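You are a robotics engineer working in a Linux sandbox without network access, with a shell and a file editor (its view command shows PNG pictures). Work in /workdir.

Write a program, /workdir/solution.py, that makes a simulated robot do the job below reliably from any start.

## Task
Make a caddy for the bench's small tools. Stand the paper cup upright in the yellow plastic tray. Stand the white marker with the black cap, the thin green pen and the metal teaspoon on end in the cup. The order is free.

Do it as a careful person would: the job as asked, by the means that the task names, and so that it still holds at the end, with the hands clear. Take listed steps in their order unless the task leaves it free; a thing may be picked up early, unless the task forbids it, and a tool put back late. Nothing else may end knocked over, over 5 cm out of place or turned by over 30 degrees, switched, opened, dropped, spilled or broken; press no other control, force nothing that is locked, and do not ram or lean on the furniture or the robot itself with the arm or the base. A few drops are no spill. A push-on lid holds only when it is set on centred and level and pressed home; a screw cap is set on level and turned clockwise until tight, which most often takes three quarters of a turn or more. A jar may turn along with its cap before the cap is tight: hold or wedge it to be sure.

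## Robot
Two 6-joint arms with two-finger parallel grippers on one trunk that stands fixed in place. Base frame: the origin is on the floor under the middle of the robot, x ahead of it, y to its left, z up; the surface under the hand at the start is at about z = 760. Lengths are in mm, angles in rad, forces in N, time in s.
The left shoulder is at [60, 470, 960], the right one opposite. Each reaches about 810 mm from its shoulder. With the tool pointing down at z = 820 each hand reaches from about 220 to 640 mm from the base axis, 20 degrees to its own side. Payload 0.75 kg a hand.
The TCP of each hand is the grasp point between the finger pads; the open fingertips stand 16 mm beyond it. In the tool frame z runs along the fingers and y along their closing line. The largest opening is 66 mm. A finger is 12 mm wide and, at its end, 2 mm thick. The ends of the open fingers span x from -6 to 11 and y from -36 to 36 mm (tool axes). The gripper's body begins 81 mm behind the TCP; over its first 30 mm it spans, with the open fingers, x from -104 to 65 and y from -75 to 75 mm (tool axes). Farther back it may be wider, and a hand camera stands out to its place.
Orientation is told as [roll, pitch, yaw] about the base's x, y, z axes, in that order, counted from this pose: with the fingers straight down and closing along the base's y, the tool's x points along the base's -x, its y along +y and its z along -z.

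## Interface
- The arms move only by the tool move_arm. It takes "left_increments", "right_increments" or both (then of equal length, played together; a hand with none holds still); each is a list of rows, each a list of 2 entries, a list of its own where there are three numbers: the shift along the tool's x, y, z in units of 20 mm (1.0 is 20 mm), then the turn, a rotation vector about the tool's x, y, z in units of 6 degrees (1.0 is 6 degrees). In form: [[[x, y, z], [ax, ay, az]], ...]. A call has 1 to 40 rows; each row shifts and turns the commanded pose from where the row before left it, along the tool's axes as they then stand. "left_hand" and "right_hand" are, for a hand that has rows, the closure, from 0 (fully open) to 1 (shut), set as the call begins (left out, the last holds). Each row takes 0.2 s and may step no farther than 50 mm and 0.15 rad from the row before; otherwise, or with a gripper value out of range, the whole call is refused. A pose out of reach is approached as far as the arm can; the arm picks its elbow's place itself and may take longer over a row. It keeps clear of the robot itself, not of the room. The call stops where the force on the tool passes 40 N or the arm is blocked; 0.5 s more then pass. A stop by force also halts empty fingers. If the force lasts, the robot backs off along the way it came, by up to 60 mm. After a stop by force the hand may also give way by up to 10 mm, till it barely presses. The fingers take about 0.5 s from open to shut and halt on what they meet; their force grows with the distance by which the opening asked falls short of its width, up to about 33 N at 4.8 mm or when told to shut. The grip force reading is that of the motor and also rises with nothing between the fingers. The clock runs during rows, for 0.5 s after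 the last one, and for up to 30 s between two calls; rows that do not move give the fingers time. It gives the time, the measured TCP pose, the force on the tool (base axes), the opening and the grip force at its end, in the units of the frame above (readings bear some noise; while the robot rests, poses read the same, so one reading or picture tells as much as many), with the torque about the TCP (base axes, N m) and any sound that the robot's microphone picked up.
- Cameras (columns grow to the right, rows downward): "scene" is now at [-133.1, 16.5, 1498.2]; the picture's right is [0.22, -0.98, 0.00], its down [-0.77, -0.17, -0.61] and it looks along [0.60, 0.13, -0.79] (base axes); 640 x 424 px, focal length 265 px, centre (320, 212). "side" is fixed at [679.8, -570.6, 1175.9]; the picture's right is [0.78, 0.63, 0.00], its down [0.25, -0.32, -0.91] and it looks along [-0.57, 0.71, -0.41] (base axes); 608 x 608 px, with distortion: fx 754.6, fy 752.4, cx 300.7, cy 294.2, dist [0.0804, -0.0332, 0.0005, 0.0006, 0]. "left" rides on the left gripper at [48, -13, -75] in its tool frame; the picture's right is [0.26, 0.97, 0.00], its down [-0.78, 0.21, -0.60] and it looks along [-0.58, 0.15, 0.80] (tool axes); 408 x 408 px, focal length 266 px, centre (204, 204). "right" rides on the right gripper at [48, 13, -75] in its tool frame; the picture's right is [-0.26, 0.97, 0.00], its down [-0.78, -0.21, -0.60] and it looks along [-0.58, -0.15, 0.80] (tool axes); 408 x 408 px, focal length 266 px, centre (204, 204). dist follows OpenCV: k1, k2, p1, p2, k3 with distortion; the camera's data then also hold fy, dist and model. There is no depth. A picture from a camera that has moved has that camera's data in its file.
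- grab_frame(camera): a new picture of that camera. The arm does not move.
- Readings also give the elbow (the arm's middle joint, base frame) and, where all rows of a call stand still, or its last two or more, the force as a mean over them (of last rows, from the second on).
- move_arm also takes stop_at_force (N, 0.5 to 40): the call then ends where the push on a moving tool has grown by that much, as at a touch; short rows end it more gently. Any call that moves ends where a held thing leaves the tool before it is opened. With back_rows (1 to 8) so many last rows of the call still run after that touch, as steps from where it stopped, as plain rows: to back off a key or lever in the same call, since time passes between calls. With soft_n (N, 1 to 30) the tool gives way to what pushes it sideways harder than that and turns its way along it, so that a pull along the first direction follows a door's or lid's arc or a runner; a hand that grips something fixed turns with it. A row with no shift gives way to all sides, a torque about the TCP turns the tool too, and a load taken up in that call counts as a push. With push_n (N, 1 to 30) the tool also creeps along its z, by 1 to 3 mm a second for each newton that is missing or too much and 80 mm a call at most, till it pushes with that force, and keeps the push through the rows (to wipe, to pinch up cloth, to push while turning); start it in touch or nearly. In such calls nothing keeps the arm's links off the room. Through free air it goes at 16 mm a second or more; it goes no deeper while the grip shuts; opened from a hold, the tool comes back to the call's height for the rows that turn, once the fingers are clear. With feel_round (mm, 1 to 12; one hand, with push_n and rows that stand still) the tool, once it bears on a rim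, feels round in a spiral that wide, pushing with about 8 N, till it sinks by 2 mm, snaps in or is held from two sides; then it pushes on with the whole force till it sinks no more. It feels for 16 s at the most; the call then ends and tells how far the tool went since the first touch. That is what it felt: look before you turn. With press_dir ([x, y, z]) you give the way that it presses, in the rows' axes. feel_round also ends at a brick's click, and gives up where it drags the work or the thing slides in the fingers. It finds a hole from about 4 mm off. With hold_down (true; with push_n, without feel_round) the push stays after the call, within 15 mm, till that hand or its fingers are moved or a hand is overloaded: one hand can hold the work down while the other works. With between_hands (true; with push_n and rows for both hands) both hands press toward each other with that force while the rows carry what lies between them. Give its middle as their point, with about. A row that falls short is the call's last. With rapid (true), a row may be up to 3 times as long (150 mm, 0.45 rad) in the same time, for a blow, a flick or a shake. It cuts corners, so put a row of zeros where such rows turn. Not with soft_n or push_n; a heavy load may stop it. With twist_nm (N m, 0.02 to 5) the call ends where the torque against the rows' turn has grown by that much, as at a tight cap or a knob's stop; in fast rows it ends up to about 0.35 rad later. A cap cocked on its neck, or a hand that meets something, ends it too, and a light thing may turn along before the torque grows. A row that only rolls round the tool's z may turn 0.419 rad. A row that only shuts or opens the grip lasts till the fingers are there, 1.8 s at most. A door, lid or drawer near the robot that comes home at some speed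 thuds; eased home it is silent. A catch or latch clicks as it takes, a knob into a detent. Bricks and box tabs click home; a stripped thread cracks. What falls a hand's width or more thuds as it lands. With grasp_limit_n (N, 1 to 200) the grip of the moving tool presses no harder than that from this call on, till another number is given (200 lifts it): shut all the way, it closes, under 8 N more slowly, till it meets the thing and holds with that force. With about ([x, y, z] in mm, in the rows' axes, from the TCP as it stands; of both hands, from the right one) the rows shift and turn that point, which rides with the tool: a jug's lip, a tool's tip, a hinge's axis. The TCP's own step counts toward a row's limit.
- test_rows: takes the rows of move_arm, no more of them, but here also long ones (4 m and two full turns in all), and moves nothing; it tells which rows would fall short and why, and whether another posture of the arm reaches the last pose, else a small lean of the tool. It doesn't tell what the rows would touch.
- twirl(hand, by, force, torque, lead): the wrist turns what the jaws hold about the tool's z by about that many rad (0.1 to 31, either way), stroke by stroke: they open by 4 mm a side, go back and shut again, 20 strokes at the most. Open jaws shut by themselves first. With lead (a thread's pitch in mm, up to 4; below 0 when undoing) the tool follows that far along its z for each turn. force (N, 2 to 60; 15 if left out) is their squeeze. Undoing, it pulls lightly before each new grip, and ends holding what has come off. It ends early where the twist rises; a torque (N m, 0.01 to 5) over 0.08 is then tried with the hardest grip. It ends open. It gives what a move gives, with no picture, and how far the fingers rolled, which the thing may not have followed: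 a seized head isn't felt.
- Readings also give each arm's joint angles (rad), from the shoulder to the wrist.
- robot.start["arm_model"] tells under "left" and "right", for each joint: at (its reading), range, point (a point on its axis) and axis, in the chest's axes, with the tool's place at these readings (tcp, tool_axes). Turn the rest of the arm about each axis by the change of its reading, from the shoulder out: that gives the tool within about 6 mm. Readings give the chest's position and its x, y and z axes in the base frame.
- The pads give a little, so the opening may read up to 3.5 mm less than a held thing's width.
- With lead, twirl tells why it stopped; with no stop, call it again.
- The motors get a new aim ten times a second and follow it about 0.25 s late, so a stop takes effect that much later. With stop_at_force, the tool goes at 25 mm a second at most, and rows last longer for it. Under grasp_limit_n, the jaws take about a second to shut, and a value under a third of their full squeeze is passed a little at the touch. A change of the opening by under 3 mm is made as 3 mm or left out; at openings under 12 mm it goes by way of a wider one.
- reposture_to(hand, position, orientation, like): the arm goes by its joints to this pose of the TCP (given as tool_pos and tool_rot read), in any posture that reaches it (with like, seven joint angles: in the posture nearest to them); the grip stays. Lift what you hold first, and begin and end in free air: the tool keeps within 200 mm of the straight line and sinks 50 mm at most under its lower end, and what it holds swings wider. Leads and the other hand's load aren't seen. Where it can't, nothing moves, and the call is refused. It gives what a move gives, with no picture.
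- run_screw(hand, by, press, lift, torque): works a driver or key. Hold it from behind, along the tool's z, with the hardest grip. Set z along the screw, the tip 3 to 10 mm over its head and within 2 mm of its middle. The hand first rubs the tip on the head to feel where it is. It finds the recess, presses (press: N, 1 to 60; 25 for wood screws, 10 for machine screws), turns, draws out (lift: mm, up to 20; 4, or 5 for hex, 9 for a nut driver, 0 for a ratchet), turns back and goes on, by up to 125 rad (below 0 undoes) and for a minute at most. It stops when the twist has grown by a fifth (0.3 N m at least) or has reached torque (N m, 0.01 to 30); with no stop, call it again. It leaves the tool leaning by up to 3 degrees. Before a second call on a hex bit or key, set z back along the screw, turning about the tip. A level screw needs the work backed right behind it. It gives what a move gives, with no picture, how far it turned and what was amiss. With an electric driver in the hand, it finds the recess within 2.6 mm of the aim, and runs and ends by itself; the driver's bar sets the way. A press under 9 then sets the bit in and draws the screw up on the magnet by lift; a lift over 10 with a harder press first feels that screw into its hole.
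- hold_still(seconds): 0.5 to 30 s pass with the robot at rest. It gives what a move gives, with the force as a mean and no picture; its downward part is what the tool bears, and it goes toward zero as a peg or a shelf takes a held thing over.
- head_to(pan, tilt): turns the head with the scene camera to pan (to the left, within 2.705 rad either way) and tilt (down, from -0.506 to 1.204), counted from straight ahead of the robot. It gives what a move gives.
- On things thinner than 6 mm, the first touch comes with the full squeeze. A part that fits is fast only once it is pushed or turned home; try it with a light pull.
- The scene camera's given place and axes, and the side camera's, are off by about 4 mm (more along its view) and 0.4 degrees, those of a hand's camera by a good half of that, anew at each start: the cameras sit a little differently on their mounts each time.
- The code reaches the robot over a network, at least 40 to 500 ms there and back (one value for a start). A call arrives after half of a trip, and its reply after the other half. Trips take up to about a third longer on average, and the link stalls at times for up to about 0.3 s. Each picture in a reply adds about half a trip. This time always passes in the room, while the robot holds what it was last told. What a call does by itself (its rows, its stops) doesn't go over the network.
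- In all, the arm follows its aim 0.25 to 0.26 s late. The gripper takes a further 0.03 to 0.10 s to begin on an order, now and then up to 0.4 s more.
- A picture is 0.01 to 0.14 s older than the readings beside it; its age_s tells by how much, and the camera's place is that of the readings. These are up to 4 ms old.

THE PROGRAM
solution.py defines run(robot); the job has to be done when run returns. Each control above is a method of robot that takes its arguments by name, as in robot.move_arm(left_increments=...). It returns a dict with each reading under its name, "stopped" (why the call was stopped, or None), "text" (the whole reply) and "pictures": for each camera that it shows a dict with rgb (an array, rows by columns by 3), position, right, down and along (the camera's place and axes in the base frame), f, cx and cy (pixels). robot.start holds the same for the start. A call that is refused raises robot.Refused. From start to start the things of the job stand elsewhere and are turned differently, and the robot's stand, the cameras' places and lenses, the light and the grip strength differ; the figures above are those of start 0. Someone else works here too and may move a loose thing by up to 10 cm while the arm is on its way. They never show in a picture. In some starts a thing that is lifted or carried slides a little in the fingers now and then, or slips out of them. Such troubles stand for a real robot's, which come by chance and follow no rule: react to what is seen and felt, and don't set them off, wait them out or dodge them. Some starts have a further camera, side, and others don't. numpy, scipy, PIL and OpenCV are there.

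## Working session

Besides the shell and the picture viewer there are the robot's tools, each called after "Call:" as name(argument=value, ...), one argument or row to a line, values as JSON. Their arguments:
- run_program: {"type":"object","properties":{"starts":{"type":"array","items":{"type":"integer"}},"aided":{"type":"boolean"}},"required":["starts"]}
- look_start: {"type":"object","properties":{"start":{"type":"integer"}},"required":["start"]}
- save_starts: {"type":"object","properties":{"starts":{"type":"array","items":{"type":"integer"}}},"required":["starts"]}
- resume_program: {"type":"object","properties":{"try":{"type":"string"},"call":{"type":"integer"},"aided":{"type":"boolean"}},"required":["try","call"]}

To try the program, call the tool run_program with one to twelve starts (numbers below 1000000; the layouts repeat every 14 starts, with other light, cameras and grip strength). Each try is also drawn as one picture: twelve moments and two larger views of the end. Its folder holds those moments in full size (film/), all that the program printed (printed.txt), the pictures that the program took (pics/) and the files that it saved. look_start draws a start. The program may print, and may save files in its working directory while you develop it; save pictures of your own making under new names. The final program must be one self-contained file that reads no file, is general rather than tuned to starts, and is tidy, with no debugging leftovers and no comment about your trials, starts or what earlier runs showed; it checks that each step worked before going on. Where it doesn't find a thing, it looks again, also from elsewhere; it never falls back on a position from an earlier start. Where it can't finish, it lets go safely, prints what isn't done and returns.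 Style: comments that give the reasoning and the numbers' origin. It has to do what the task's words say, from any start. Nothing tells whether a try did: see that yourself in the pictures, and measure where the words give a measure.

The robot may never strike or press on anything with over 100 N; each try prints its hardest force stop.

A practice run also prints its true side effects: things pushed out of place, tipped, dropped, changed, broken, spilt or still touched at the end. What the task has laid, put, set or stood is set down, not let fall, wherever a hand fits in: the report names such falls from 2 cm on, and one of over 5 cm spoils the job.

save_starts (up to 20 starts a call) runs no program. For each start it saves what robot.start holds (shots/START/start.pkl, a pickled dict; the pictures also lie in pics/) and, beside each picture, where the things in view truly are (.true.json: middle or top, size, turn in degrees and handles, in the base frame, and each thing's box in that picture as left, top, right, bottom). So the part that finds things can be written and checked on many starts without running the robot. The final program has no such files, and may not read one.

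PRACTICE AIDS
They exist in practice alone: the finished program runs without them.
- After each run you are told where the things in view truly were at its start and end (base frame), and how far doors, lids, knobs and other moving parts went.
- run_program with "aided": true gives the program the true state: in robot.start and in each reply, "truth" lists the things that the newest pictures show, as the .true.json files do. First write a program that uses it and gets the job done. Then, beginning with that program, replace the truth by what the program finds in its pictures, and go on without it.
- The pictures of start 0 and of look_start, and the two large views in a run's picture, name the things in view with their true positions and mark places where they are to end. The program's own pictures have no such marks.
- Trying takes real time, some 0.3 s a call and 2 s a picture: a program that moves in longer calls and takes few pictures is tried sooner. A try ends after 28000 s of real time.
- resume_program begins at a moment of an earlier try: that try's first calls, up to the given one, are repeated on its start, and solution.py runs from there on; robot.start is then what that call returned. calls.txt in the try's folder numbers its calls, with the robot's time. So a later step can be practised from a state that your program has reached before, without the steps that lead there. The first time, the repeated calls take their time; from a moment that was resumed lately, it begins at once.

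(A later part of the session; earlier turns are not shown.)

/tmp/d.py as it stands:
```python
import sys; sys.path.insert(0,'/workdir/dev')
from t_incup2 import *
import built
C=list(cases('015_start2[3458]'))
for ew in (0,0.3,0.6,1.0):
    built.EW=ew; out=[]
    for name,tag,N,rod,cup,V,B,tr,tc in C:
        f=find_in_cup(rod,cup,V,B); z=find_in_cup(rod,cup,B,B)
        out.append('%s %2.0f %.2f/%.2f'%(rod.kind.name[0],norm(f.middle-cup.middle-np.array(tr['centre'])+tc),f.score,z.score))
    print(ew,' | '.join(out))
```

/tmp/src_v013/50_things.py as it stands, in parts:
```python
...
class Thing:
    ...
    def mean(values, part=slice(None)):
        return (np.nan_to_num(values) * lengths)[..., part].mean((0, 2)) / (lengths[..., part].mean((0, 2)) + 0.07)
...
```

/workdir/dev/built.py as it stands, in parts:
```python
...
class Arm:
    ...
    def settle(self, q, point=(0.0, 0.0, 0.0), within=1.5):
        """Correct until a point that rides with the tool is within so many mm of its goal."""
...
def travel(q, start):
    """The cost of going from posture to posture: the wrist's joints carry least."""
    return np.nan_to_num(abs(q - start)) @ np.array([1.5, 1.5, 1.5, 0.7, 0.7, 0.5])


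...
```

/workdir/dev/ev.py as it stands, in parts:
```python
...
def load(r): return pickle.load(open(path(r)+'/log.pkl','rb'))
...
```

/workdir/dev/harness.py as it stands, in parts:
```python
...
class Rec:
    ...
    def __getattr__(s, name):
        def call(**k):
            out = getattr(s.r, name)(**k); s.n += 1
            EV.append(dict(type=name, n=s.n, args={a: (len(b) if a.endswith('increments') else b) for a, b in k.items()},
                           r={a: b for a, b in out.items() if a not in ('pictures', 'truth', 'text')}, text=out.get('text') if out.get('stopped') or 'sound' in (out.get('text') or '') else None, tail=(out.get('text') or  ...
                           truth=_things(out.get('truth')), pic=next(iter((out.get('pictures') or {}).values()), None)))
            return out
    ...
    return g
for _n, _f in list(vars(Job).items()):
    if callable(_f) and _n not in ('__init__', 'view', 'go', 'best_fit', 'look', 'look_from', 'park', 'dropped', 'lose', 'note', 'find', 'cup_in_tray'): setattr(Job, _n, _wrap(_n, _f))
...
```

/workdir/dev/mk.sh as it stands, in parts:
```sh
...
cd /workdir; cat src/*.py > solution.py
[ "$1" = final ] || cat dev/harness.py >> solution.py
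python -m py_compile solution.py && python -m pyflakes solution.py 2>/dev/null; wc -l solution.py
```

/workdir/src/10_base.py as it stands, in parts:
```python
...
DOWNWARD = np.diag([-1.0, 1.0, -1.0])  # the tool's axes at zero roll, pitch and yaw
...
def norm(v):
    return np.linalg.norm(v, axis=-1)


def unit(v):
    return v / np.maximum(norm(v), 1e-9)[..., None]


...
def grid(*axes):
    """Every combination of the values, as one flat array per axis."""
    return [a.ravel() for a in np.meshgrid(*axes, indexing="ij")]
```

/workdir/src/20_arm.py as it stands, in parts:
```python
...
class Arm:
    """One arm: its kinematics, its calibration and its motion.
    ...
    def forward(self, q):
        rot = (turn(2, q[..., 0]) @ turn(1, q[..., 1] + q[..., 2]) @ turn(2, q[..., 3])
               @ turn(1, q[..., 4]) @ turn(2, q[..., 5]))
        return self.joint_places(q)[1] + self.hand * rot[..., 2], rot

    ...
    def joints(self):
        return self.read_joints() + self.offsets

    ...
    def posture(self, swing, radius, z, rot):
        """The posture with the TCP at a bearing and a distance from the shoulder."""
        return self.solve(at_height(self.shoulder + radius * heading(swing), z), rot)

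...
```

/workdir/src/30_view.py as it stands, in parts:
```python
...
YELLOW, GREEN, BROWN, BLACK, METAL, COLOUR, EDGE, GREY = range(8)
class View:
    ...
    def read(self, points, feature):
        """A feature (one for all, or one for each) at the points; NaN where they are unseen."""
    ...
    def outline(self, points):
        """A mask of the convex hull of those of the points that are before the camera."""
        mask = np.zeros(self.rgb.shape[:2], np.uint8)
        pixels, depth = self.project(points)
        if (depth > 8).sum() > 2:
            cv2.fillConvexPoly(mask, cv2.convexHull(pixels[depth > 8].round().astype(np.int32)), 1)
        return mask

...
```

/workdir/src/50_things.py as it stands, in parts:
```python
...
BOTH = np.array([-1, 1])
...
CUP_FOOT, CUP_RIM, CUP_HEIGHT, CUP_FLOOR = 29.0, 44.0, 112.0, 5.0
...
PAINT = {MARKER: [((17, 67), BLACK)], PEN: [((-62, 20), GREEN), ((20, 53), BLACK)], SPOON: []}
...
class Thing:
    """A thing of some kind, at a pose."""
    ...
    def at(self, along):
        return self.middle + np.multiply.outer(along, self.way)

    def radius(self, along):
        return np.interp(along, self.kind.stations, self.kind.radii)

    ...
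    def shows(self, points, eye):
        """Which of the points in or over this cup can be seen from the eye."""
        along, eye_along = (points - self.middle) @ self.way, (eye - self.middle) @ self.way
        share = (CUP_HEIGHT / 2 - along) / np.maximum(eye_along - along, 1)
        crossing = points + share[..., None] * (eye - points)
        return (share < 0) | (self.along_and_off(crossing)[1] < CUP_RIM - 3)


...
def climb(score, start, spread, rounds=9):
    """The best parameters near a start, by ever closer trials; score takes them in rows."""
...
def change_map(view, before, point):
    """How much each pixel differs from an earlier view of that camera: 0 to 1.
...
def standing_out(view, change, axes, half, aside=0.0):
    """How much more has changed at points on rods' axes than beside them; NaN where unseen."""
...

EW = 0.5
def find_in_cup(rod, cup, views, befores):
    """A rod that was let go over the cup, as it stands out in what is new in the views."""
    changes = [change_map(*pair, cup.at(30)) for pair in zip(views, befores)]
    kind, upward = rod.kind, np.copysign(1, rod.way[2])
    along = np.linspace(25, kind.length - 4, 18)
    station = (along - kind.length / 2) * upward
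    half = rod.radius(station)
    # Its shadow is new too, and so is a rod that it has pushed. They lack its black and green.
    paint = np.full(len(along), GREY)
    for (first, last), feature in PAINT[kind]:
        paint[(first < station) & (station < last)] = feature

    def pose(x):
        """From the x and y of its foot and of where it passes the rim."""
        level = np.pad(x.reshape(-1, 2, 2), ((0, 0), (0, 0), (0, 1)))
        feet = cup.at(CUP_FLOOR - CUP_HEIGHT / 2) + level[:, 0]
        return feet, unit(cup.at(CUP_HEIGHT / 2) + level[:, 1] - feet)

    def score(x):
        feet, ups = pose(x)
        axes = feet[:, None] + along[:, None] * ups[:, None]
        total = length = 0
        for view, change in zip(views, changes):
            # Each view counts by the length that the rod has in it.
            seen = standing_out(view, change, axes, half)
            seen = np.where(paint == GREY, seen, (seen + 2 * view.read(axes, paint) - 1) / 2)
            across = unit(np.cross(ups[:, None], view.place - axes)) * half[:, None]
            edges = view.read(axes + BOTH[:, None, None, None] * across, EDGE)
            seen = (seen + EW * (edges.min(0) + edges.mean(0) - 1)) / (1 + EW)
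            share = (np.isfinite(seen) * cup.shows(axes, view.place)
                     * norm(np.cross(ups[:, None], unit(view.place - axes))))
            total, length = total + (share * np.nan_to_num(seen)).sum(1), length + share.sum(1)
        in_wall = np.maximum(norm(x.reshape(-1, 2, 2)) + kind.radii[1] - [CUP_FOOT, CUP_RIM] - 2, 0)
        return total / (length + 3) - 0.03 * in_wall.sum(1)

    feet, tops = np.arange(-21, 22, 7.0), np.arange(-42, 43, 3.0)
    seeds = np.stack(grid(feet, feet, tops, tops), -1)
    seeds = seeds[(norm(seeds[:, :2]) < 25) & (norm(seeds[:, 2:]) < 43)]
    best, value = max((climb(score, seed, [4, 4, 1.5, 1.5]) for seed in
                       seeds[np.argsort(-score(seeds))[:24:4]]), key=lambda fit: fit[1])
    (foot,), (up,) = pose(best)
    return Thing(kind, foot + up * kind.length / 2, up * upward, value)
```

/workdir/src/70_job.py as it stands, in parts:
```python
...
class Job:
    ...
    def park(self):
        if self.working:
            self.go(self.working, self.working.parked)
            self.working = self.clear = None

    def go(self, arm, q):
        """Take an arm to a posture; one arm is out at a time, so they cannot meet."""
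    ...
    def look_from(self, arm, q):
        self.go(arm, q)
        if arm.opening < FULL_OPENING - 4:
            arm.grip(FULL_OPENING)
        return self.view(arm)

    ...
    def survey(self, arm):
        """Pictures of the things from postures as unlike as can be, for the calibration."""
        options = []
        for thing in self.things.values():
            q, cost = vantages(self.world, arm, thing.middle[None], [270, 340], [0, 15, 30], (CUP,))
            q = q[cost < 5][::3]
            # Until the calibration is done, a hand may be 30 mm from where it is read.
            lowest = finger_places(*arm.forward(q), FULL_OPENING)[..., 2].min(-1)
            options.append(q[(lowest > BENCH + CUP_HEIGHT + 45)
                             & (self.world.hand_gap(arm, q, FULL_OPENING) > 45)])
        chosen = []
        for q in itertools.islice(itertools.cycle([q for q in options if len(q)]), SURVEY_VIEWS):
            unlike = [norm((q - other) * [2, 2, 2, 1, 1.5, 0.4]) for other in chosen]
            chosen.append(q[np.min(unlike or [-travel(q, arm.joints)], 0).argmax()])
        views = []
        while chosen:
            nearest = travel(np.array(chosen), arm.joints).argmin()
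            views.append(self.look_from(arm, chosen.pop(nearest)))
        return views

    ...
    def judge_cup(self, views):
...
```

```bash
cd /workdir; python - <<'E'
def sub(f,a,b):
    s=open(f).read(); assert s.count(a)==1,(f,a,s.count(a)); open(f,'w').write(s.replace(a,b))
sub('src/50_things.py','EW = 0.5\n','')
s=open('src/50_things.py').read()
i=s.index('def find_in_cup(')
s=s[:i]+'''def find_in_cup(rod, cup, views, befores):
    """A rod that was let go over the cup, as it stands out in what is new in the views."""
    changes = [change_map(*pair, cup.at(30)) for pair in zip(views, befores)]
    kind, upward = rod.kind, np.copysign(1, rod.way[2])
    along = np.linspace(25, kind.length - 4, 18)
    station = (along - kind.length / 2) * upward
    half, paint = rod.radius(station), np.full(len(along), GREY)
    for (first, last), feature in PAINT[kind]:
        paint[(first < station) & (station < last)] = feature

    def pose(x):
        """From the x and y of its foot and of where it passes the rim."""
        level = np.pad(x.reshape(-1, 2, 2), ((0, 0), (0, 0), (0, 1)))
        feet = cup.at(CUP_FLOOR - CUP_HEIGHT / 2) + level[:, 0]
        return feet, unit(cup.at(CUP_HEIGHT / 2) + level[:, 1] - feet)

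    def score(x):
        feet, ups = pose(x)
        axes = feet[:, None] + along[:, None] * ups[:, None]
        total = length = 0
        for view, change in zip(views, changes):
            across = np.cross(ups[:, None], unit(view.place - axes))
            # A rod that it has pushed is new too, but lacks its paint; its shadow lacks an outline.
            new = standing_out(view, change, axes, half)
            new = np.where(paint == GREY, new, new / 2 + view.read(axes, paint) - 0.5)
            edges = view.read(axes + np.multiply.outer(BOTH, unit(across) * half[:, None]), EDGE)
            seen = 0.6 * new + 0.4 * (edges.min(0) + edges.mean(0) - 1)
            # Each view counts by the length that the rod has in it.
            share = np.isfinite(seen) * cup.shows(axes, view.place) * norm(across)
            total, length = total + (share * np.nan_to_num(seen)).sum(1), length + share.sum(1)
        in_wall = np.maximum(norm(x.reshape(-1, 2, 2)) + kind.radii[1] - [CUP_FOOT, CUP_RIM] - 2, 0)
        # Mostly its foot slides away from the side on which its top leans.
        upright = (x[:, :2] * unit(x[:, 2:])).sum(1)
        return total / (length + 3) - 0.03 * in_wall.sum(1) - 0.002 * np.maximum(upright, 0)

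    feet, tops = np.arange(-21, 22, 7.0), np.arange(-42, 43, 3.0)
    seeds = np.stack(grid(feet, feet, tops, tops), -1)
    seeds = seeds[(norm(seeds[:, :2]) < 25) & (norm(seeds[:, 2:]) < 43)]
    best, value = max((climb(score, seed, [4, 4, 1.5, 1.5]) for seed in
                       seeds[np.argsort(-score(seeds))[:40:4]]), key=lambda fit: fit[1])
    (foot,), (up,) = pose(best)
    return Thing(kind, foot + up * kind.length / 2, up * upward, value)
'''
open('src/50_things.py','w').write(s)
E
cd dev; sed -i 's/for ew in (0,0.3,0.6,1.0)/for ew in (0,)/' /tmp/d.py; python /tmp/d.py
```

```text
0 t  9 0.37/0.10 | m  4 0.57/-0.02 | p  1 0.49/0.04 | t  9 0.39/-0.07 | m  5 0.54/-0.08 | p  2 0.66/0.14 | t 16 0.25/-0.10 | m  4 0.42/-0.08 | p  5 0.61/-0.09 | t 15 0.33/-0.02 | m  5 0.42/-0.06 | p  5 0.60/-0.06
```

```bash
cd /workdir; python - <<'E'
def sub(f,a,b):
    s=open(f).read(); assert s.count(a)==1,(f,a,s.count(a)); open(f,'w').write(s.replace(a,b))
f='src/50_things.py'
sub(f,'''        # Mostly its foot slides away from the side on which its top leans.
        upright = (x[:, :2] * unit(x[:, 2:])).sum(1)
        return total / (length + 3) - 0.03 * in_wall.sum(1) - 0.002 * np.maximum(upright, 0)
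''','''        return total / (length + 3) - 0.03 * in_wall.sum(1)
''')
sub(f,'''    def score(x):
        feet, ups = pose(x)''','''    def score(x, outline=0.4):
        feet, ups = pose(x)''')
sub(f,"seen = 0.6 * new + 0.4 * (edges.min(0) + edges.mean(0) - 1)","seen = (1 - outline) * new + outline * (edges.min(0) + edges.mean(0) - 1)")
sub(f,'''    best, value = max((climb(score, seed, [4, 4, 1.5, 1.5]) for seed in
                       seeds[np.argsort(-score(seeds))[:40:4]]), key=lambda fit: fit[1])
    (foot,), (up,) = pose(best)
    return Thing(kind, foot + up * kind.length / 2, up * upward, value)
''','''    best, _ = max((climb(score, seed, [4, 4, 1.5, 1.5]) for seed in
                   seeds[np.argsort(-score(seeds))[:40:4]]), key=lambda fit: fit[1])
    (foot,), (up,) = pose(best)
    # Outlines help to place it, but do not tell that it is there: the cup has its own.
    return Thing(kind, foot + up * kind.length / 2, up * upward, score(best[None], 0)[0])
''')
E
cd dev; python /tmp/d.py
```

```text
0 t  9 0.41/-0.02 | m  4 0.44/-0.12 | p  2 0.48/-0.09 | t 12 0.49/-0.00 | m  6 0.38/-0.21 | p  2 0.66/-0.15 | t 18 0.32/0.00 | m  4 0.15/-0.02 | p  5 0.61/-0.27 | t 15 0.40/0.00 | m  5 0.15/-0.01 | p  3 0.57/-0.19
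```

```bash
cd /workdir; python - <<'E'
def sub(f,a,b):
    s=open(f).read(); assert s.count(a)==1,(f,a,s.count(a)); open(f,'w').write(s.replace(a,b))
f='src/50_things.py'
sub(f,'''    # Outlines help to place it, but do not tell that it is there: the cup has its own.
    return Thing(kind, foot + up * kind.length / 2, up * upward, score(best[None], 0)[0])
''','''    # Outlines tell less about whether it is there than about where: the cup has its own.
    return Thing(kind, foot + up * kind.length / 2, up * upward, score(best[None], 0.2)[0])
''')
f='src/70_job.py'
sub(f,'''            nearest = travel(np.array(chosen), arm.joints).argmin()
            views.append(self.look_from(arm, chosen.pop(nearest)))
''','''            q = chosen.pop(travel(np.array(chosen), arm.joints).argmin())
            with contextlib.suppress(Trouble):  # the other pictures will do
                views.append(self.look_from(arm, q))
''')
f='dev/harness.py'
sub(f,'''for _n, _f in list(vars(Job).items()):''','''NEG = True
if NEG:
    def inspect_again(self, kind):
        befores = self.cup_views[::-1]; views = []
        self.park()
        for before in befores:
            arm = before.owner; self.go(arm, before.motors + arm.offsets); arm.settle(self.clear, within=2.5); views.append(self.view(arm))
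        self.judge_cup(views)
    Job.inspect_again = inspect_again
    _stand = Job.stand_rod
    def stand_rod(self, kind):
        self.inspect_again(kind); return _stand(self, kind)
    Job.stand_rod = stand_rod
for _n, _f in list(vars(Job).items()):''')
sub(f,"tail=(out.get('text') or '').split('head pan')[-1], ","")
E
sh dev/mk.sh; cd dev; python /tmp/d.py
```

```text
1844 solution.py
0 t  9 0.39/0.03 | m  4 0.50/-0.07 | p  2 0.50/-0.02 | t 12 0.45/-0.02 | m  6 0.46/-0.14 | p  2 0.66/-0.00 | t 18 0.31/-0.03 | m  4 0.29/-0.03 | p  5 0.61/-0.18 | t 15 0.38/-0.01 | m  5 0.29/-0.03 | p  3 0.59/-0.11
```

Call:
run_program(
  starts=[21,29,30,31],
  aided=true,
)

```text
start 21: the program ran to its end; ended at 451 s after 191 calls; force stops 0; side effects: none; picture: runs/017_start21/film.png
truly, at the start (base frame, mm): paper cup middle [351.0, 117.0, 816.0], turned 97.0 degrees; tester tray top [380.0, 250.0, 764.0], turned -90.0 degrees; marker pen middle [319.0, 468.0, 769.0], turned -4.0 degrees; paper cup top [351.0, 117.0, 765.0], turned 97.0 degrees; pen middle [353.0, 521.0, 765.0], turned 6.0 degrees; teaspoon middle [245.0, 82.0, 767.0], turned -115.0 degrees; tray for opened packs middle [380.0, 250.0, 777.0], turned -90.0 degrees; sponge middle [520.0, 80.0, 776.0]; microfibre cloth middle [529.0, -149.0, 773.0], its own corners [[539.0, -80.0, 763.0], [608.0, -176.0, 774.0], [535.0, -263.0, 778.0], [415.0, -102.0, 763.0]], 56% lying open; tasting dish middle [520.0, 300.0, 775.0], turned -90.0 degrees; tasting dish middle [520.0, 200.0, 775.0], turned -90.0 degrees; stock card middle [520.0, 490.0, 760.0], turned -87.0 degrees; ink pad middle [650.0, 420.0, 768.0], turned -90.0 degrees; rubber stamp middle [650.0, 555.0, 799.0],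 turned -90.0 degrees; relish carton front flap middle [772.0, 115.0, 909.0], turned to -0.0 degrees (shut 0.0, open 150.0)
truly, at the end (base frame, mm): paper cup middle [379.0, 247.0, 820.0], turned 179.0 degrees; tester tray top [380.0, 250.0, 764.0], turned -90.0 degrees; marker pen middle [395.0, 253.0, 834.0], turned 69.0 degrees; paper cup top [379.0, 247.0, 769.0], turned 179.0 degrees; pen middle [358.0, 259.0, 834.0], turned 93.0 degrees; teaspoon middle [380.0, 259.0, 831.0], turned -125.0 degrees
truly, parts that move: relish carton front flap turns from 0 (shut) to 150 (open) degrees: -0 at the start, -0 to -0 on the way, -0 at the end; check scale tare button slides from 0 (shut) to 2 (open) mm: -0 at the start, -0 to -0 on the way, -0 at the end; relish carton back flap turns from 0 (shut) to 150 (open) degrees: -0 at the start, -0 to -0 on the way, -0 at the end; clear key slides from 0 (shut) to 3 (open) mm: -0 at the start, -0 to -0 on the way, -0 at the end; print key slides from 0 (shut) to 3 (open) mm: -0 at the start, -0 to -0 on the way, -0 at the end; label printer hood turns from 0 (shut) to 100 (open) degrees: -0 at the start, -0 to -0 on the way, -0 at the end
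cpu 26

start 29: the program ran to its end; ended at 496 s after 217 calls; force stops 0; side effects: none; picture: runs/017_start29/film.png
truly, at the start (base frame, mm): paper cup middle [410.0, 0.0, 816.0], turned 43.0 degrees; tester tray top [398.0, 226.0, 764.0], turned 176.0 degrees; marker pen middle [483.0, 399.0, 769.0], turned -87.0 degrees; paper cup top [410.0, 0.0, 765.0], turned 43.0 degrees; pen middle [352.0, 403.0, 765.0], turned 132.0 degrees; teaspoon middle [291.0, -23.0, 767.0], turned 106.0 degrees; sponge middle [570.0, 30.0, 776.0]; tray for opened packs middle [398.0, 226.0, 777.0], turned 176.0 degrees; tasting dish middle [570.0, 150.0, 775.0], turned -90.0 degrees; stock card middle [570.0, 440.0, 760.0], turned -87.0 degrees; microfibre cloth middle [579.0, -199.0, 773.0], its own corners [[589.0, -130.0, 763.0], [658.0, -226.0, 774.0], [585.0, -313.0, 778.0], [465.0, -152.0, 763.0]], 56% lying open; tasting dish middle [570.0, 250.0, 775.0], turned -90.0 degrees; rubber stamp middle [700.0, 505.0, 799.0], turned -90.0 degrees; ink pad middle [700.0, 370.0, 768.0], turned -90.0 degrees
truly, at the end (base frame, mm): paper cup middle [399.0, 226.0, 820.0], turned 153.0 degrees; tester tray top [398.0, 226.0, 764.0], turned 176.0 degrees; marker pen middle [410.0, 210.0, 836.0], turned -90.0 degrees; paper cup top [399.0, 226.0, 769.0], turned 153.0 degrees; pen middle [414.0, 226.0, 832.0], turned 127.0 degrees; teaspoon middle [394.0, 198.0, 835.0], turned 86.0 degrees
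truly, parts that move: clear key slides from 0 (shut) to 3 (open) mm: -0 at the start, -0 to -0 on the way, -0 at the end; print key slides from 0 (shut) to 3 (open) mm: -0 at the start, -0 to -0 on the way, -0 at the end; relish carton front flap turns from 0 (shut) to 150 (open) degrees: -0 at the start, -0 to -0 on the way, -0 at the end; relish carton back flap turns from 0 (shut) to 150 (open) degrees: -0 at the start, -0 to -0 on the way, -0 at the end; spray bottle trigger turns from 0 (shut) to 20 (open) degrees: -0 at the start, -0 to -0 on the way, -0 at the end; check scale tare button slides from 0 (shut) to 2 (open) mm: -0 at the start, -0 to -0 on the way, -0 at the end; right stock cupboard door turns from 0 (shut) to 108 (open) degrees: 0 at the start, 0 to 0 on the way, 0 at the end; left stock cupboard door turns from 0 (shut) to 108 (open) degrees: 0 at the start, 0 to 0 on the way, 0 at the end
cpu 28

start 30: the program ran to its end; ended at 467 s after 209 calls; force stops 0; side effects: none; picture: runs/017_start30/film.png
truly, at the start (base frame, mm): paper cup middle [542.0, -178.0, 816.0], turned -156.0 degrees; tester tray top [515.0, -10.0, 764.0], turned -15.0 degrees; marker pen middle [497.0, 215.0, 769.0], turned -122.0 degrees; paper cup top [542.0, -178.0, 765.0], turned -156.0 degrees; pen middle [360.0, 140.0, 765.0], turned -84.0 degrees; teaspoon middle [396.0, -220.0, 767.0], turned 145.0 degrees; tray for opened packs middle [515.0, -10.0, 777.0], turned -15.0 degrees; sponge middle [670.0, -170.0, 776.0]; tasting dish middle [670.0, -50.0, 775.0], turned -90.0 degrees; tasting dish middle [670.0, 50.0, 775.0], turned -90.0 degrees; microfibre cloth middle [679.0, -399.0, 773.0], its own corners [[689.0, -330.0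, 763.0], [758.0, -426.0, 774.0], [685.0, -513.0, 778.0], [565.0, -352.0, 763.0]], 56% lying open
truly, at the end (base frame, mm): paper cup middle [512.0, -19.0, 820.0], turned -74.0 degrees; tester tray top [515.0, -10.0, 764.0], turned -15.0 degrees; marker pen middle [500.0, -38.0, 836.0], turned -153.0 degrees; paper cup top [512.0, -19.0, 769.0], turned -74.0 degrees; pen middle [525.0, 7.0, 839.0], turned 56.0 degrees; teaspoon middle [498.0, 0.0, 836.0], turned -58.0 degrees
truly, parts that move: relish carton front flap turns from 0 (shut) to 150 (open) degrees: -0 at the start, -0 to -0 on the way, -0 at the end; right stock cupboard door turns from 0 (shut) to 108 (open) degrees: 0 at the start, 0 to 0 on the way, 0 at the end; left stock cupboard door turns from 0 (shut) to 108 (open) degrees: 0 at the start, 0 to 0 on the way, 0 at the end; clear key slides from 0 (shut) to 3 (open) mm: -0 at the start, -0 to -0 on the way, -0 at the end
the paper cup has been moved
cpu 24

start 31: the program ran to its end; ended at 7 s after 4 calls; force stops 1, the hardest at 40 N; side effects: none; picture: runs/017_start31/film.png
truly, at the start (base frame, mm): paper cup middle [433.0, -62.0, 816.0], turned -100.0 degrees; tester tray top [391.0, 161.0, 764.0], turned -111.0 degrees; marker pen middle [468.0, 424.0, 769.0], turned -146.0 degrees; paper cup top [433.0, -62.0, 765.0], turned -100.0 degrees; pen middle [349.0, 411.0, 765.0], turned -120.0 degrees; teaspoon middle [353.0, -11.0, 767.0], turned 89.0 degrees; tray for opened packs middle [391.0, 161.0, 777.0], turned -111.0 degrees; sponge middle [570.0, 30.0, 776.0]; tasting dish middle [570.0, 250.0, 775.0], turned -90.0 degrees; tasting dish middle [570.0, 150.0, 775.0], turned -90.0 degrees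; stock card middle [570.0, 440.0, 760.0], turned -87.0 degrees; microfibre cloth middle [579.0, -199.0, 773.0], its own corners [[589.0, -130.0, 763.0], [658.0, -226.0, 774.0], [585.0, -313.0, 778.0], [465.0, -152.0, 763.0]], 56% lying open; ink pad middle [700.0, 370.0, 768.0], turned -90.0 degrees; rubber stamp middle [700.0, 505.0, 799.0], turned -90.0 degrees
truly, at the end (base frame, mm): paper cup middle [433.0, -62.0, 816.0], turned -100.0 degrees; tester tray top [391.0, 161.0, 764.0], turned -111.0 degrees; marker pen middle [468.0, 424.0, 769.0], turned -146.0 degrees; paper cup top [433.0, -62.0, 765.0], turned -100.0 degrees; pen middle [349.0, 411.0, 765.0], turned -120.0 degrees; teaspoon middle [353.0, -11.0, 767.0], turned 89.0 degrees; tray for opened packs middle [391.0, 161.0, 777.0], turned -111.0 degrees; sponge middle [570.0, 30.0, 776.0]; tasting dish middle [570.0, 150.0, 775.0], turned -90.0 degrees; microfibre cloth middle [579.0, -199.0, 773.0], its own corners [[589.0, -130.0, 763.0], [658.0, -226.0, 774.0], [585.0, -313.0, 778.0], [465.0, -152.0, 763.0]], 56% lying open; tasting dish middle [570.0, 250.0, 775.0], turned -90.0 degrees
stopped in row 3 (right hand): the force on the tool passed its limit at 40 N (the readings are from after the stop)
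Not done: the paper cup was not seen in its place.
Not done: the teaspoon was not seen in its place.
Not done: the marker was not seen in its place.
Not done: the pen was not seen in its place.
cpu 0
```

```bash
cd /workdir/dev; python - <<'E'
import ev, numpy as np
np.set_printoptions(precision=2,suppress=True,linewidth=200)
D=ev.load('017_31')
print({k:v for k,v in D['start'].items() if k.startswith('right')})
for e in D['ev']:
    if e['type']=='play': print('play',e['side'],e['start'],'->',e['aims'][-1],len(e['aims'])); print(e['aims'][:6])
    elif 'n' in e:
        r=e['r']; print(e['n'],e['type'],r['right_joint angles'],r['right_tool_pos'],r['right_contact_force'],r['stopped'])
import glob
for f in sorted(glob.glob('/workdir/shots/*/start.pkl'),key=lambda s:int(s.split('/')[-2]))[:30]:
    import pickle; s=pickle.load(open(f,'rb')); print(f.split('/')[-2],np.array(s['left_joint angles'])[[0,1,3,5]],np.array(s['right_joint angles'])[[0,1,3,5]],s['left_tool_pos'],s['right_tool_pos'])
E
```

```text
{'right_tool_pos': [353.7, 10.4, 955.0], 'right_tool_rot': [-0.012, 0.009, 0.002], 'right_contact_force': [-0.5, 0.2, 0.4], 'right_moment': [-0.04, 0.01, 0.01], 'right_opening': 66.0, 'right_finger_force': 0.0, 'right_joint angles': [1.023, 0.89, 0.0, 0.506, 0.002, 1.761, 1.019], 'right_elbow': [201.0, -239.0, 1102.0]}
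1 reposture_to [1.023, 0.89, 0.0, 0.511, 0.002, 1.754, 1.019] [353.7, 10.8, 953.1] [12.3, 20.4, 6.1] None
play left [-0.45 -0.06  1.86  0.    1.33 -0.45] -> [ 1.05 -0.38  2.04 -0.    1.46  0.53] 16
[[-0.45 -0.1   1.78  0.    1.42 -0.45]
 [-0.45 -0.12  1.72  0.    1.51 -0.45]
 [-0.33 -0.14  1.77  0.    1.49 -0.37]
 [-0.22 -0.16  1.79  0.    1.49 -0.3 ]
 [-0.1  -0.18  1.81  0.    1.49 -0.22]
 [ 0.01 -0.2   1.83  0.    1.48 -0.15]]
2 move_arm [1.023, 0.89, 0.0, 0.515, 0.002, 1.752, 1.019] [353.6, 10.6, 952.6] [9.2, 14.4, 5.2] None
3 reposture_to [1.023, 0.89, 0.0, 0.49, 0.002, 1.773, 1.019] [353.4, 10.2, 959.9] [-14.3, -23.4, -8.4] None
play right [1.02 0.86 0.5  0.   1.76 1.02] -> [-1.05 -0.38  2.04  0.    1.46 -0.53] 27
[[1.02 0.72 0.65 0.   1.73 1.02]
 [1.02 0.6  0.81 0.   1.7  1.02]
 [1.02 0.48 0.96 0.   1.67 1.02]
 [1.02 0.36 1.12 0.   1.63 1.02]
 [1.02 0.24 1.28 0.   1.6  1.02]
 [1.02 0.12 1.43 0.   1.56 1.02]]
4 move_arm [1.023, 0.815, 0.0, 0.609, 0.002, 1.74, 1.019] [347.5, 0.6, 966.2] [-17.6, -28.1, -9.0] stopped in row 3 (right hand): the force on the tool passed its limit at 40 N (the readings are from after the stop); the commanded pose is now the measured one
0 [0.91 0.31 1.22 1.63] [1.04 0.16 1.33 1.66] [333.7, 119.6, 1041.0] [263.6, -121.2, 1070.6]
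1 [ 0.38 -0.05  1.78  1.42] [1.14 0.78 0.71 1.67] [375.1, 344.2, 1015.1] [288.0, 30.0, 955.1]
2 [0.89 0.21 1.43 1.51] [0.72 0.19 1.42 1.54] [323.2, 145.6, 1020.7] [368.3, -197.2, 1031.7]
3 [ 0.37 -0.18  1.96  1.38] [0.97 0.61 1.02 1.53] [335.3, 363.5, 1006.3] [350.5, -43.4, 955.7]
4 [1.04 0.2  1.25 1.71] [0.89 0.22 1.42 1.51] [267.8, 112.4, 1079.3] [323.9, -142.8, 1018.4]
5 [0.2  0.04 1.69 1.42] [1.12 0.73 0.52 1.9 ] [419.2, 396.4, 1010.8] [290.0, 3.9, 1036.8]
6 [ 0.4  -0.02  1.82  1.34] [0.99 0.73 0.67 1.76] [377.0, 334.3, 990.6] [353.5, -19.3, 994.5]
7 [ 0.09 -0.21  2.02  1.35] [1.16 0.89 0.52 1.76] [343.8, 445.5, 996.3] [285.7, 45.2, 954.9]
8 [ 0.21 -0.17  1.76  1.55] [0.99 0.74 0.61 1.8 ] [359.8, 406.8, 1058.6] [353.4, -20.1, 1005.0]
9 [ 0.54 -0.23  1.85  1.53] [0.99 0.7  0.86 1.6 ] [307.3, 322.9, 1050.5] [352.6, -21.6, 955.2]
10 [-1.25  0.03  1.76  1.36] [1.15 0.84 0.59 1.72] [173.7, 811.1, 992.0] [286.5, 39.8, 954.3]
11 [ 0.14 -0.    1.51  1.65] [1.16 0.9  0.48 1.77] [412.3, 418.8, 1079.3] [285.1, 47.1, 954.5]
12 [0.7  0.11 1.55 1.49] [0.74 0.27 1.42 1.46] [356.4, 219.4, 1025.6] [378.9, -176.8, 994.8]
13 [0.72 0.2  1.51 1.45] [0.89 0.17 1.4  1.59] [369.4, 196.0, 1000.9] [317.7, -156.5, 1048.7]
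14 [0.89 0.24 1.49 1.42] [1.04 0.14 1.35 1.66] [325.2, 140.1, 989.1] [261.4, -125.8, 1071.9]
15 [ 0.46 -0.15  1.75  1.55] [1.03 1.   0.29 1.87] [339.9, 330.6, 1056.9] [353.3, 18.6, 954.4]
16 [0.93 0.42 1.2  1.53] [-0.82  0.06  1.75  1.36] [342.6, 89.1, 993.3] [305.7, -735.7, 983.4]
17 [ 0.53 -0.24  1.93  1.46] [1.09 0.54 0.84 1.78] [303.1, 327.2, 1029.4] [288.3, -29.9, 1045.2]
18 [0.68 0.29 1.42 1.45] [0.92 0.37 1.2  1.58] [399.8, 195.2, 990.0] [339.1, -101.7, 1017.4]
19 [0.26 0.02 1.45 1.67] [0.99 0.69 0.75 1.72] [410.6, 376.0, 1087.1] [352.8, -26.8, 993.7]
```

View /workdir/runs/017_start31/film.png

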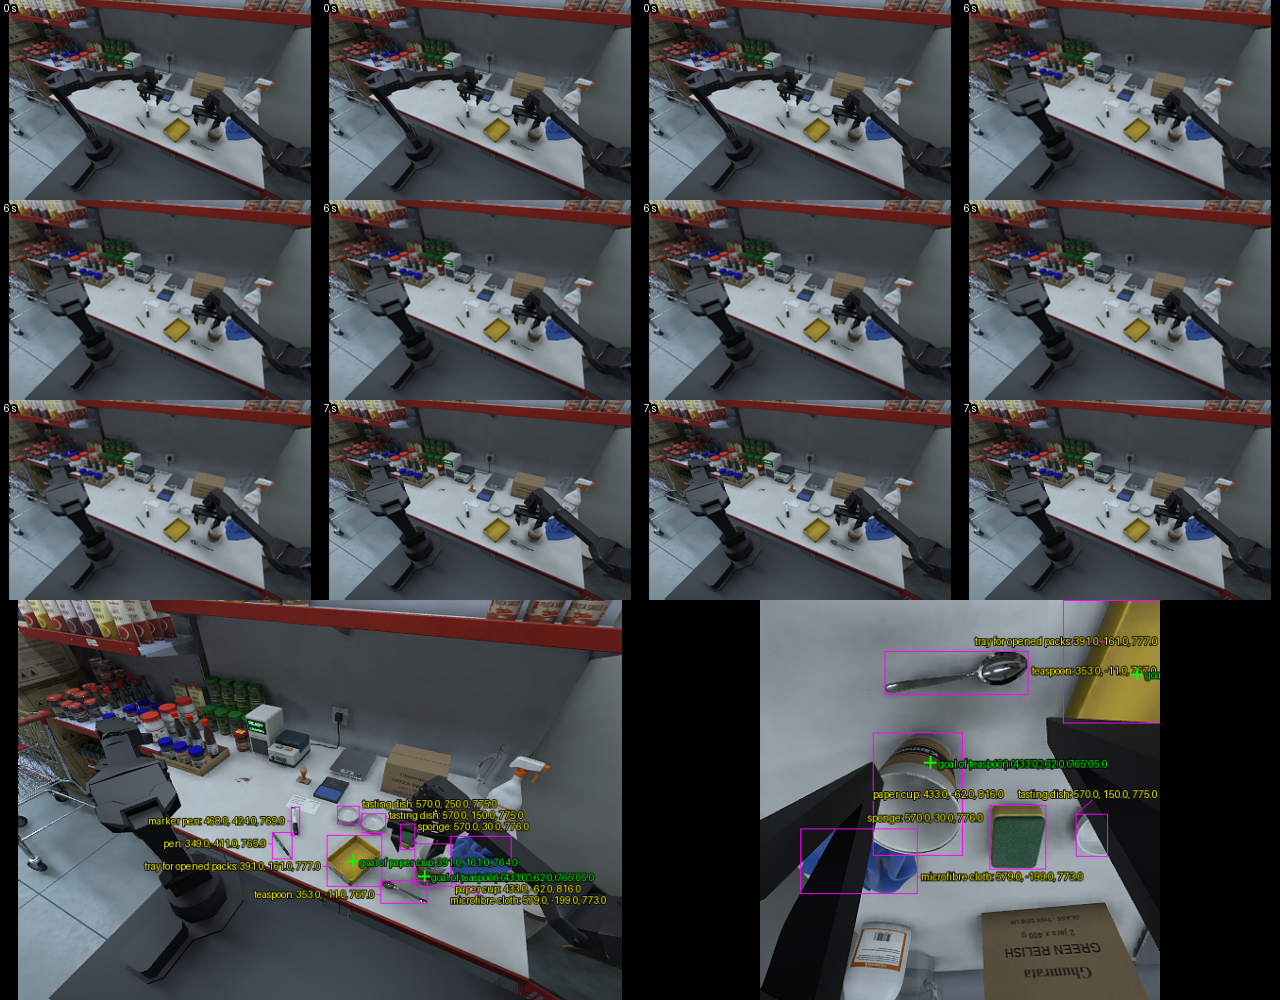

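```bash
cd /workdir; ls runs | tr '\n' ' '; cat src/10_base.py src/20_arm.py src/30_view.py src/50_things.py > solution.py; cat >> solution.py <<'E'
def run(robot):
    for side in ('right','left'):
        arm=Arm(robot,side)
        q=arm.posture(arm.joints[0], 330, arm.shoulder[2] + 80, arm.pose[1])
        pos,rot=arm.forward(q)
        print(side,arm.joints.round(2))
        r=robot.reposture_to(hand=side,position=pos.tolist(),orientation=Rotation.from_matrix(rot @ DOWNWARD).as_euler("xyz").tolist(),like=np.insert(q * arm.signs, 2, 0).tolist())
        print(r['t'],r['stopped'],r[side+'_joint angles'],q.round(2),r[side+'_contact_force'])
E
```

```text
002_start10 003_start0 004_start0 004_start14 005_start0 006_start0 006_start10 007_start1 007_start11 007_start12 007_start13 007_start2 007_start3 007_start4 007_start5 007_start6 007_start7 007_start8 007_start9 008_start1 009_start1 009_start2 010_start1 010_start2 011_start10 011_start13 011_start3 011_start4 011_start5 011_start6 011_start7 011_start8 012_start3 012_start7 013_start0 013_start10 013_start5 013_start6 013_start8 013_start9 014_start11 014_start12 014_start13 014_start15 014_start16 014_start4 015_start21 015_start23 015_start24 015_start25 015_start28 016_start21 017_start21 017_start29 017_start30 017_start31 
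```

Call:
run_program(
  starts=[15,31,11],
  aided=true,
)

```text
start 15: the program ran to its end; ended at 3 s after 2 calls; force stops 0; side effects: none; picture: runs/018_start15/film.png
truly, at the start (base frame, mm): paper cup middle [410.0, 0.0, 816.0], turned 43.0 degrees; tester tray top [398.0, 226.0, 764.0], turned 176.0 degrees; marker pen middle [483.0, 399.0, 769.0], turned -87.0 degrees; paper cup top [410.0, 0.0, 765.0], turned 43.0 degrees; pen middle [352.0, 403.0, 765.0], turned 132.0 degrees; teaspoon middle [291.0, -23.0, 767.0], turned 105.0 degrees; sponge middle [570.0, 30.0, 776.0]; tray for opened packs middle [398.0, 226.0, 777.0], turned 176.0 degrees; tasting dish middle [570.0, 150.0, 775.0], turned -90.0 degrees; microfibre cloth middle [579.0, -199.0, 773.0], its own corners [[589.0, -130.0, 763.0], [658.0, -226.0, 774.0], [585.0, -313.0, 778.0], [465.0, -152.0, 763.0]], 56% lying open; tasting dish middle [570.0, 250.0, 775.0], turned -90.0 degrees; stock card middle [570.0, 440.0, 760.0], turned -87.0 degrees
truly, at the end (base frame, mm): paper cup middle [410.0, 0.0, 816.0], turned 43.0 degrees; tester tray top [398.0, 226.0, 764.0], turned 176.0 degrees; marker pen middle [483.0, 399.0, 769.0], turned -87.0 degrees; paper cup top [410.0, 0.0, 765.0], turned 43.0 degrees; pen middle [352.0, 403.0, 765.0], turned 132.0 degrees; teaspoon middle [291.0, -23.0, 767.0], turned 105.0 degrees; tray for opened packs middle [398.0, 226.0, 777.0], turned 176.0 degrees; tasting dish middle [570.0, 250.0, 775.0], turned -90.0 degrees; stock card middle [570.0, 440.0, 760.0], turned -87.0 degrees; tasting dish middle [570.0, 150.0, 775.0], turned -90.0 degrees; ink pad middle [700.0, 370.0, 768.0], turned -90.0 degrees; microfibre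 cloth middle [579.0, -199.0, 773.0], its own corners [[589.0, -130.0, 763.0], [658.0, -226.0, 774.0], [585.0, -313.0, 778.0], [465.0, -152.0, 763.0]], 56% lying open; sponge middle [570.0, 30.0, 776.0]
right [1.03 1.   0.29 0.   1.87 1.03]
2.4 None [1.031, -0.052, 0.0, 1.733, 0.002, 1.508, 1.03] [ 1.03 -0.08  1.73  0.    1.51  1.03] [8.3, 14.8, 4.7]
left [-0.46 -0.15  1.75  0.    1.55 -0.46]
3.2 None [0.464, -0.089, 0.0, 1.744, 0.0, 1.506, 0.461] [-0.46 -0.09  1.74  0.    1.5  -0.46] [-2.9, 1.3, 2.4]

start 31: the program ran to its end; ended at 3 s after 2 calls; force stops 1, the hardest at 40 N; side effects: none; picture: runs/018_start31/film.png
truly, at the start (base frame, mm): paper cup middle [433.0, -62.0, 816.0], turned -100.0 degrees; tester tray top [391.0, 161.0, 764.0], turned -111.0 degrees; marker pen middle [468.0, 424.0, 769.0], turned -146.0 degrees; paper cup top [433.0, -62.0, 765.0], turned -100.0 degrees; pen middle [349.0, 411.0, 765.0], turned -120.0 degrees; teaspoon middle [353.0, -11.0, 767.0], turned 89.0 degrees; tray for opened packs middle [391.0, 161.0, 777.0], turned -111.0 degrees; sponge middle [570.0, 30.0, 776.0]; tasting dish middle [570.0, 250.0, 775.0], turned -90.0 degrees; tasting dish middle [570.0, 150.0, 775.0], turned -90.0 degrees; stock card middle [570.0, 440.0, 760.0], turned -87.0 degrees; microfibre cloth middle [579.0, -199.0, 773.0], its own corners [[589.0, -130.0, 763.0], [658.0, -226.0, 774.0], [585.0, -313.0, 778.0], [465.0, -152.0, 763.0]], 56% lying open; ink pad middle [700.0, 370.0, 768.0], turned -90.0 degrees; rubber stamp middle [700.0, 505.0, 799.0], turned -90.0 degrees
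truly, at the end (base frame, mm): paper cup middle [433.0, -62.0, 816.0], turned -100.0 degrees; tester tray top [391.0, 161.0, 764.0], turned -111.0 degrees; marker pen middle [468.0, 424.0, 769.0], turned -146.0 degrees; paper cup top [433.0, -62.0, 765.0], turned -100.0 degrees; pen middle [349.0, 411.0, 765.0], turned -120.0 degrees; teaspoon middle [353.0, -11.0, 767.0], turned 89.0 degrees; tray for opened packs middle [391.0, 161.0, 777.0], turned -111.0 degrees; sponge middle [570.0, 30.0, 776.0]; tasting dish middle [570.0, 150.0, 775.0], turned -90.0 degrees; tasting dish middle [570.0, 250.0, 775.0], turned -90.0 degrees; microfibre cloth middle [579.0, -199.0, 773.0], its own corners [[589.0, -130.0, 763.0], [658.0, -226.0, 774.0], [585.0, -313.0, 778.0], [465.0, -152.0, 763.0]], 56% lying open; stock card middle [570.0, 440.0, 760.0], turned -87.0 degrees; ink pad middle [700.0, 370.0, 768.0], turned -90.0 degrees
right [1.02 0.89 0.51 0.   1.76 1.02]
1.2 stopped (right hand): the force on the tool passed its limit at 40 N (the readings are from after the stop); the commanded pose is now the measured one [1.023, 0.834, 0.0, 0.614, 0.0, 1.724, 1.019] [ 1.02 -0.08  1.74  0.    1.51  1.02] [-18.3, -29.1, -9.7]
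left [-0.45 -0.04  1.87  0.    1.33 -0.45]
2.4 None [0.449, -0.063, 0.0, 1.756, -0.002, 1.492, 0.449] [-0.45 -0.09  1.74  0.    1.5  -0.45] [0.7, 0.2, -7.0]

start 11: the program ran to its end; ended at 4 s after 2 calls; force stops 0; side effects: none; picture: runs/018_start11/film.png
truly, at the start (base frame, mm): paper cup middle [386.0, 60.0, 816.0], turned -98.0 degrees; tester tray top [375.0, 213.0, 764.0], turned -179.0 degrees; marker pen middle [422.0, 395.0, 769.0], turned -96.0 degrees; paper cup top [386.0, 60.0, 765.0], turned -98.0 degrees; pen middle [361.0, 504.0, 765.0], turned 95.0 degrees; teaspoon middle [287.0, -32.0, 767.0], turned -83.0 degrees; tray for opened packs middle [375.0, 213.0, 777.0], turned -179.0 degrees; sponge middle [520.0, 80.0, 776.0]; tasting dish middle [520.0, 200.0, 775.0], turned -90.0 degrees; stock card middle [520.0, 490.0, 760.0], turned -87.0 degrees; tasting dish middle [520.0, 300.0, 775.0], turned -90.0 degrees; microfibre cloth middle [529.0, -149.0, 773.0], its own corners [[539.0, -80.0, 763.0], [608.0, -176.0, 774.0], [535.0, -263.0, 778.0], [415.0, -102.0, 763.0]], 56% lying open; ink pad middle [650.0, 420.0, 768.0], turned -90.0 degrees; rubber stamp middle [650.0, 555.0, 799.0], turned -90.0 degrees
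truly, at the end (base frame, mm): paper cup middle [386.0, 60.0, 816.0], turned -98.0 degrees; tester tray top [375.0, 213.0, 764.0], turned -179.0 degrees; marker pen middle [422.0, 395.0, 769.0], turned -96.0 degrees; paper cup top [386.0, 60.0, 765.0], turned -98.0 degrees; pen middle [361.0, 504.0, 765.0], turned 95.0 degrees; teaspoon middle [287.0, -32.0, 767.0], turned -83.0 degrees; stock card middle [520.0, 490.0, 760.0], turned -87.0 degrees; tasting dish middle [520.0, 300.0, 775.0], turned -90.0 degrees; tray for opened packs middle [375.0, 213.0, 777.0], turned -179.0 degrees; ink pad middle [650.0, 420.0, 768.0], turned -90.0 degrees; tasting dish middle [520.0, 200.0, 775.0], turned -90.0 degrees; rubber stamp middle [650.0, 555.0, 799.0], turned -90.0 degrees; microfibre cloth middle [529.0, -149.0, 773.0], its own corners [[539.0, -80.0, 763.0], [608.0, -176.0, 774.0], [535.0, -263.0, 778.0], [415.0, -102.0, 763.0]], 56% lying open; sponge middle [520.0, 80.0, 776.0]
right [1.16 0.9  0.48 0.   1.77 1.16]
2.3 None [1.157, -0.052, 0.0, 1.731, 0.002, 1.51, 1.155] [ 1.16 -0.08  1.74  0.    1.51  1.16] [6.0, 14.8, 4.5]
left [-0.14 -0.    1.51 -0.    1.64 -0.14]
3.5 None [0.143, -0.056, 0.0, 1.737, 0.002, 1.503, 0.143] [-0.14 -0.09  1.74 -0.    1.5  -0.14] [16.1, -2.5, 5.4]
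```

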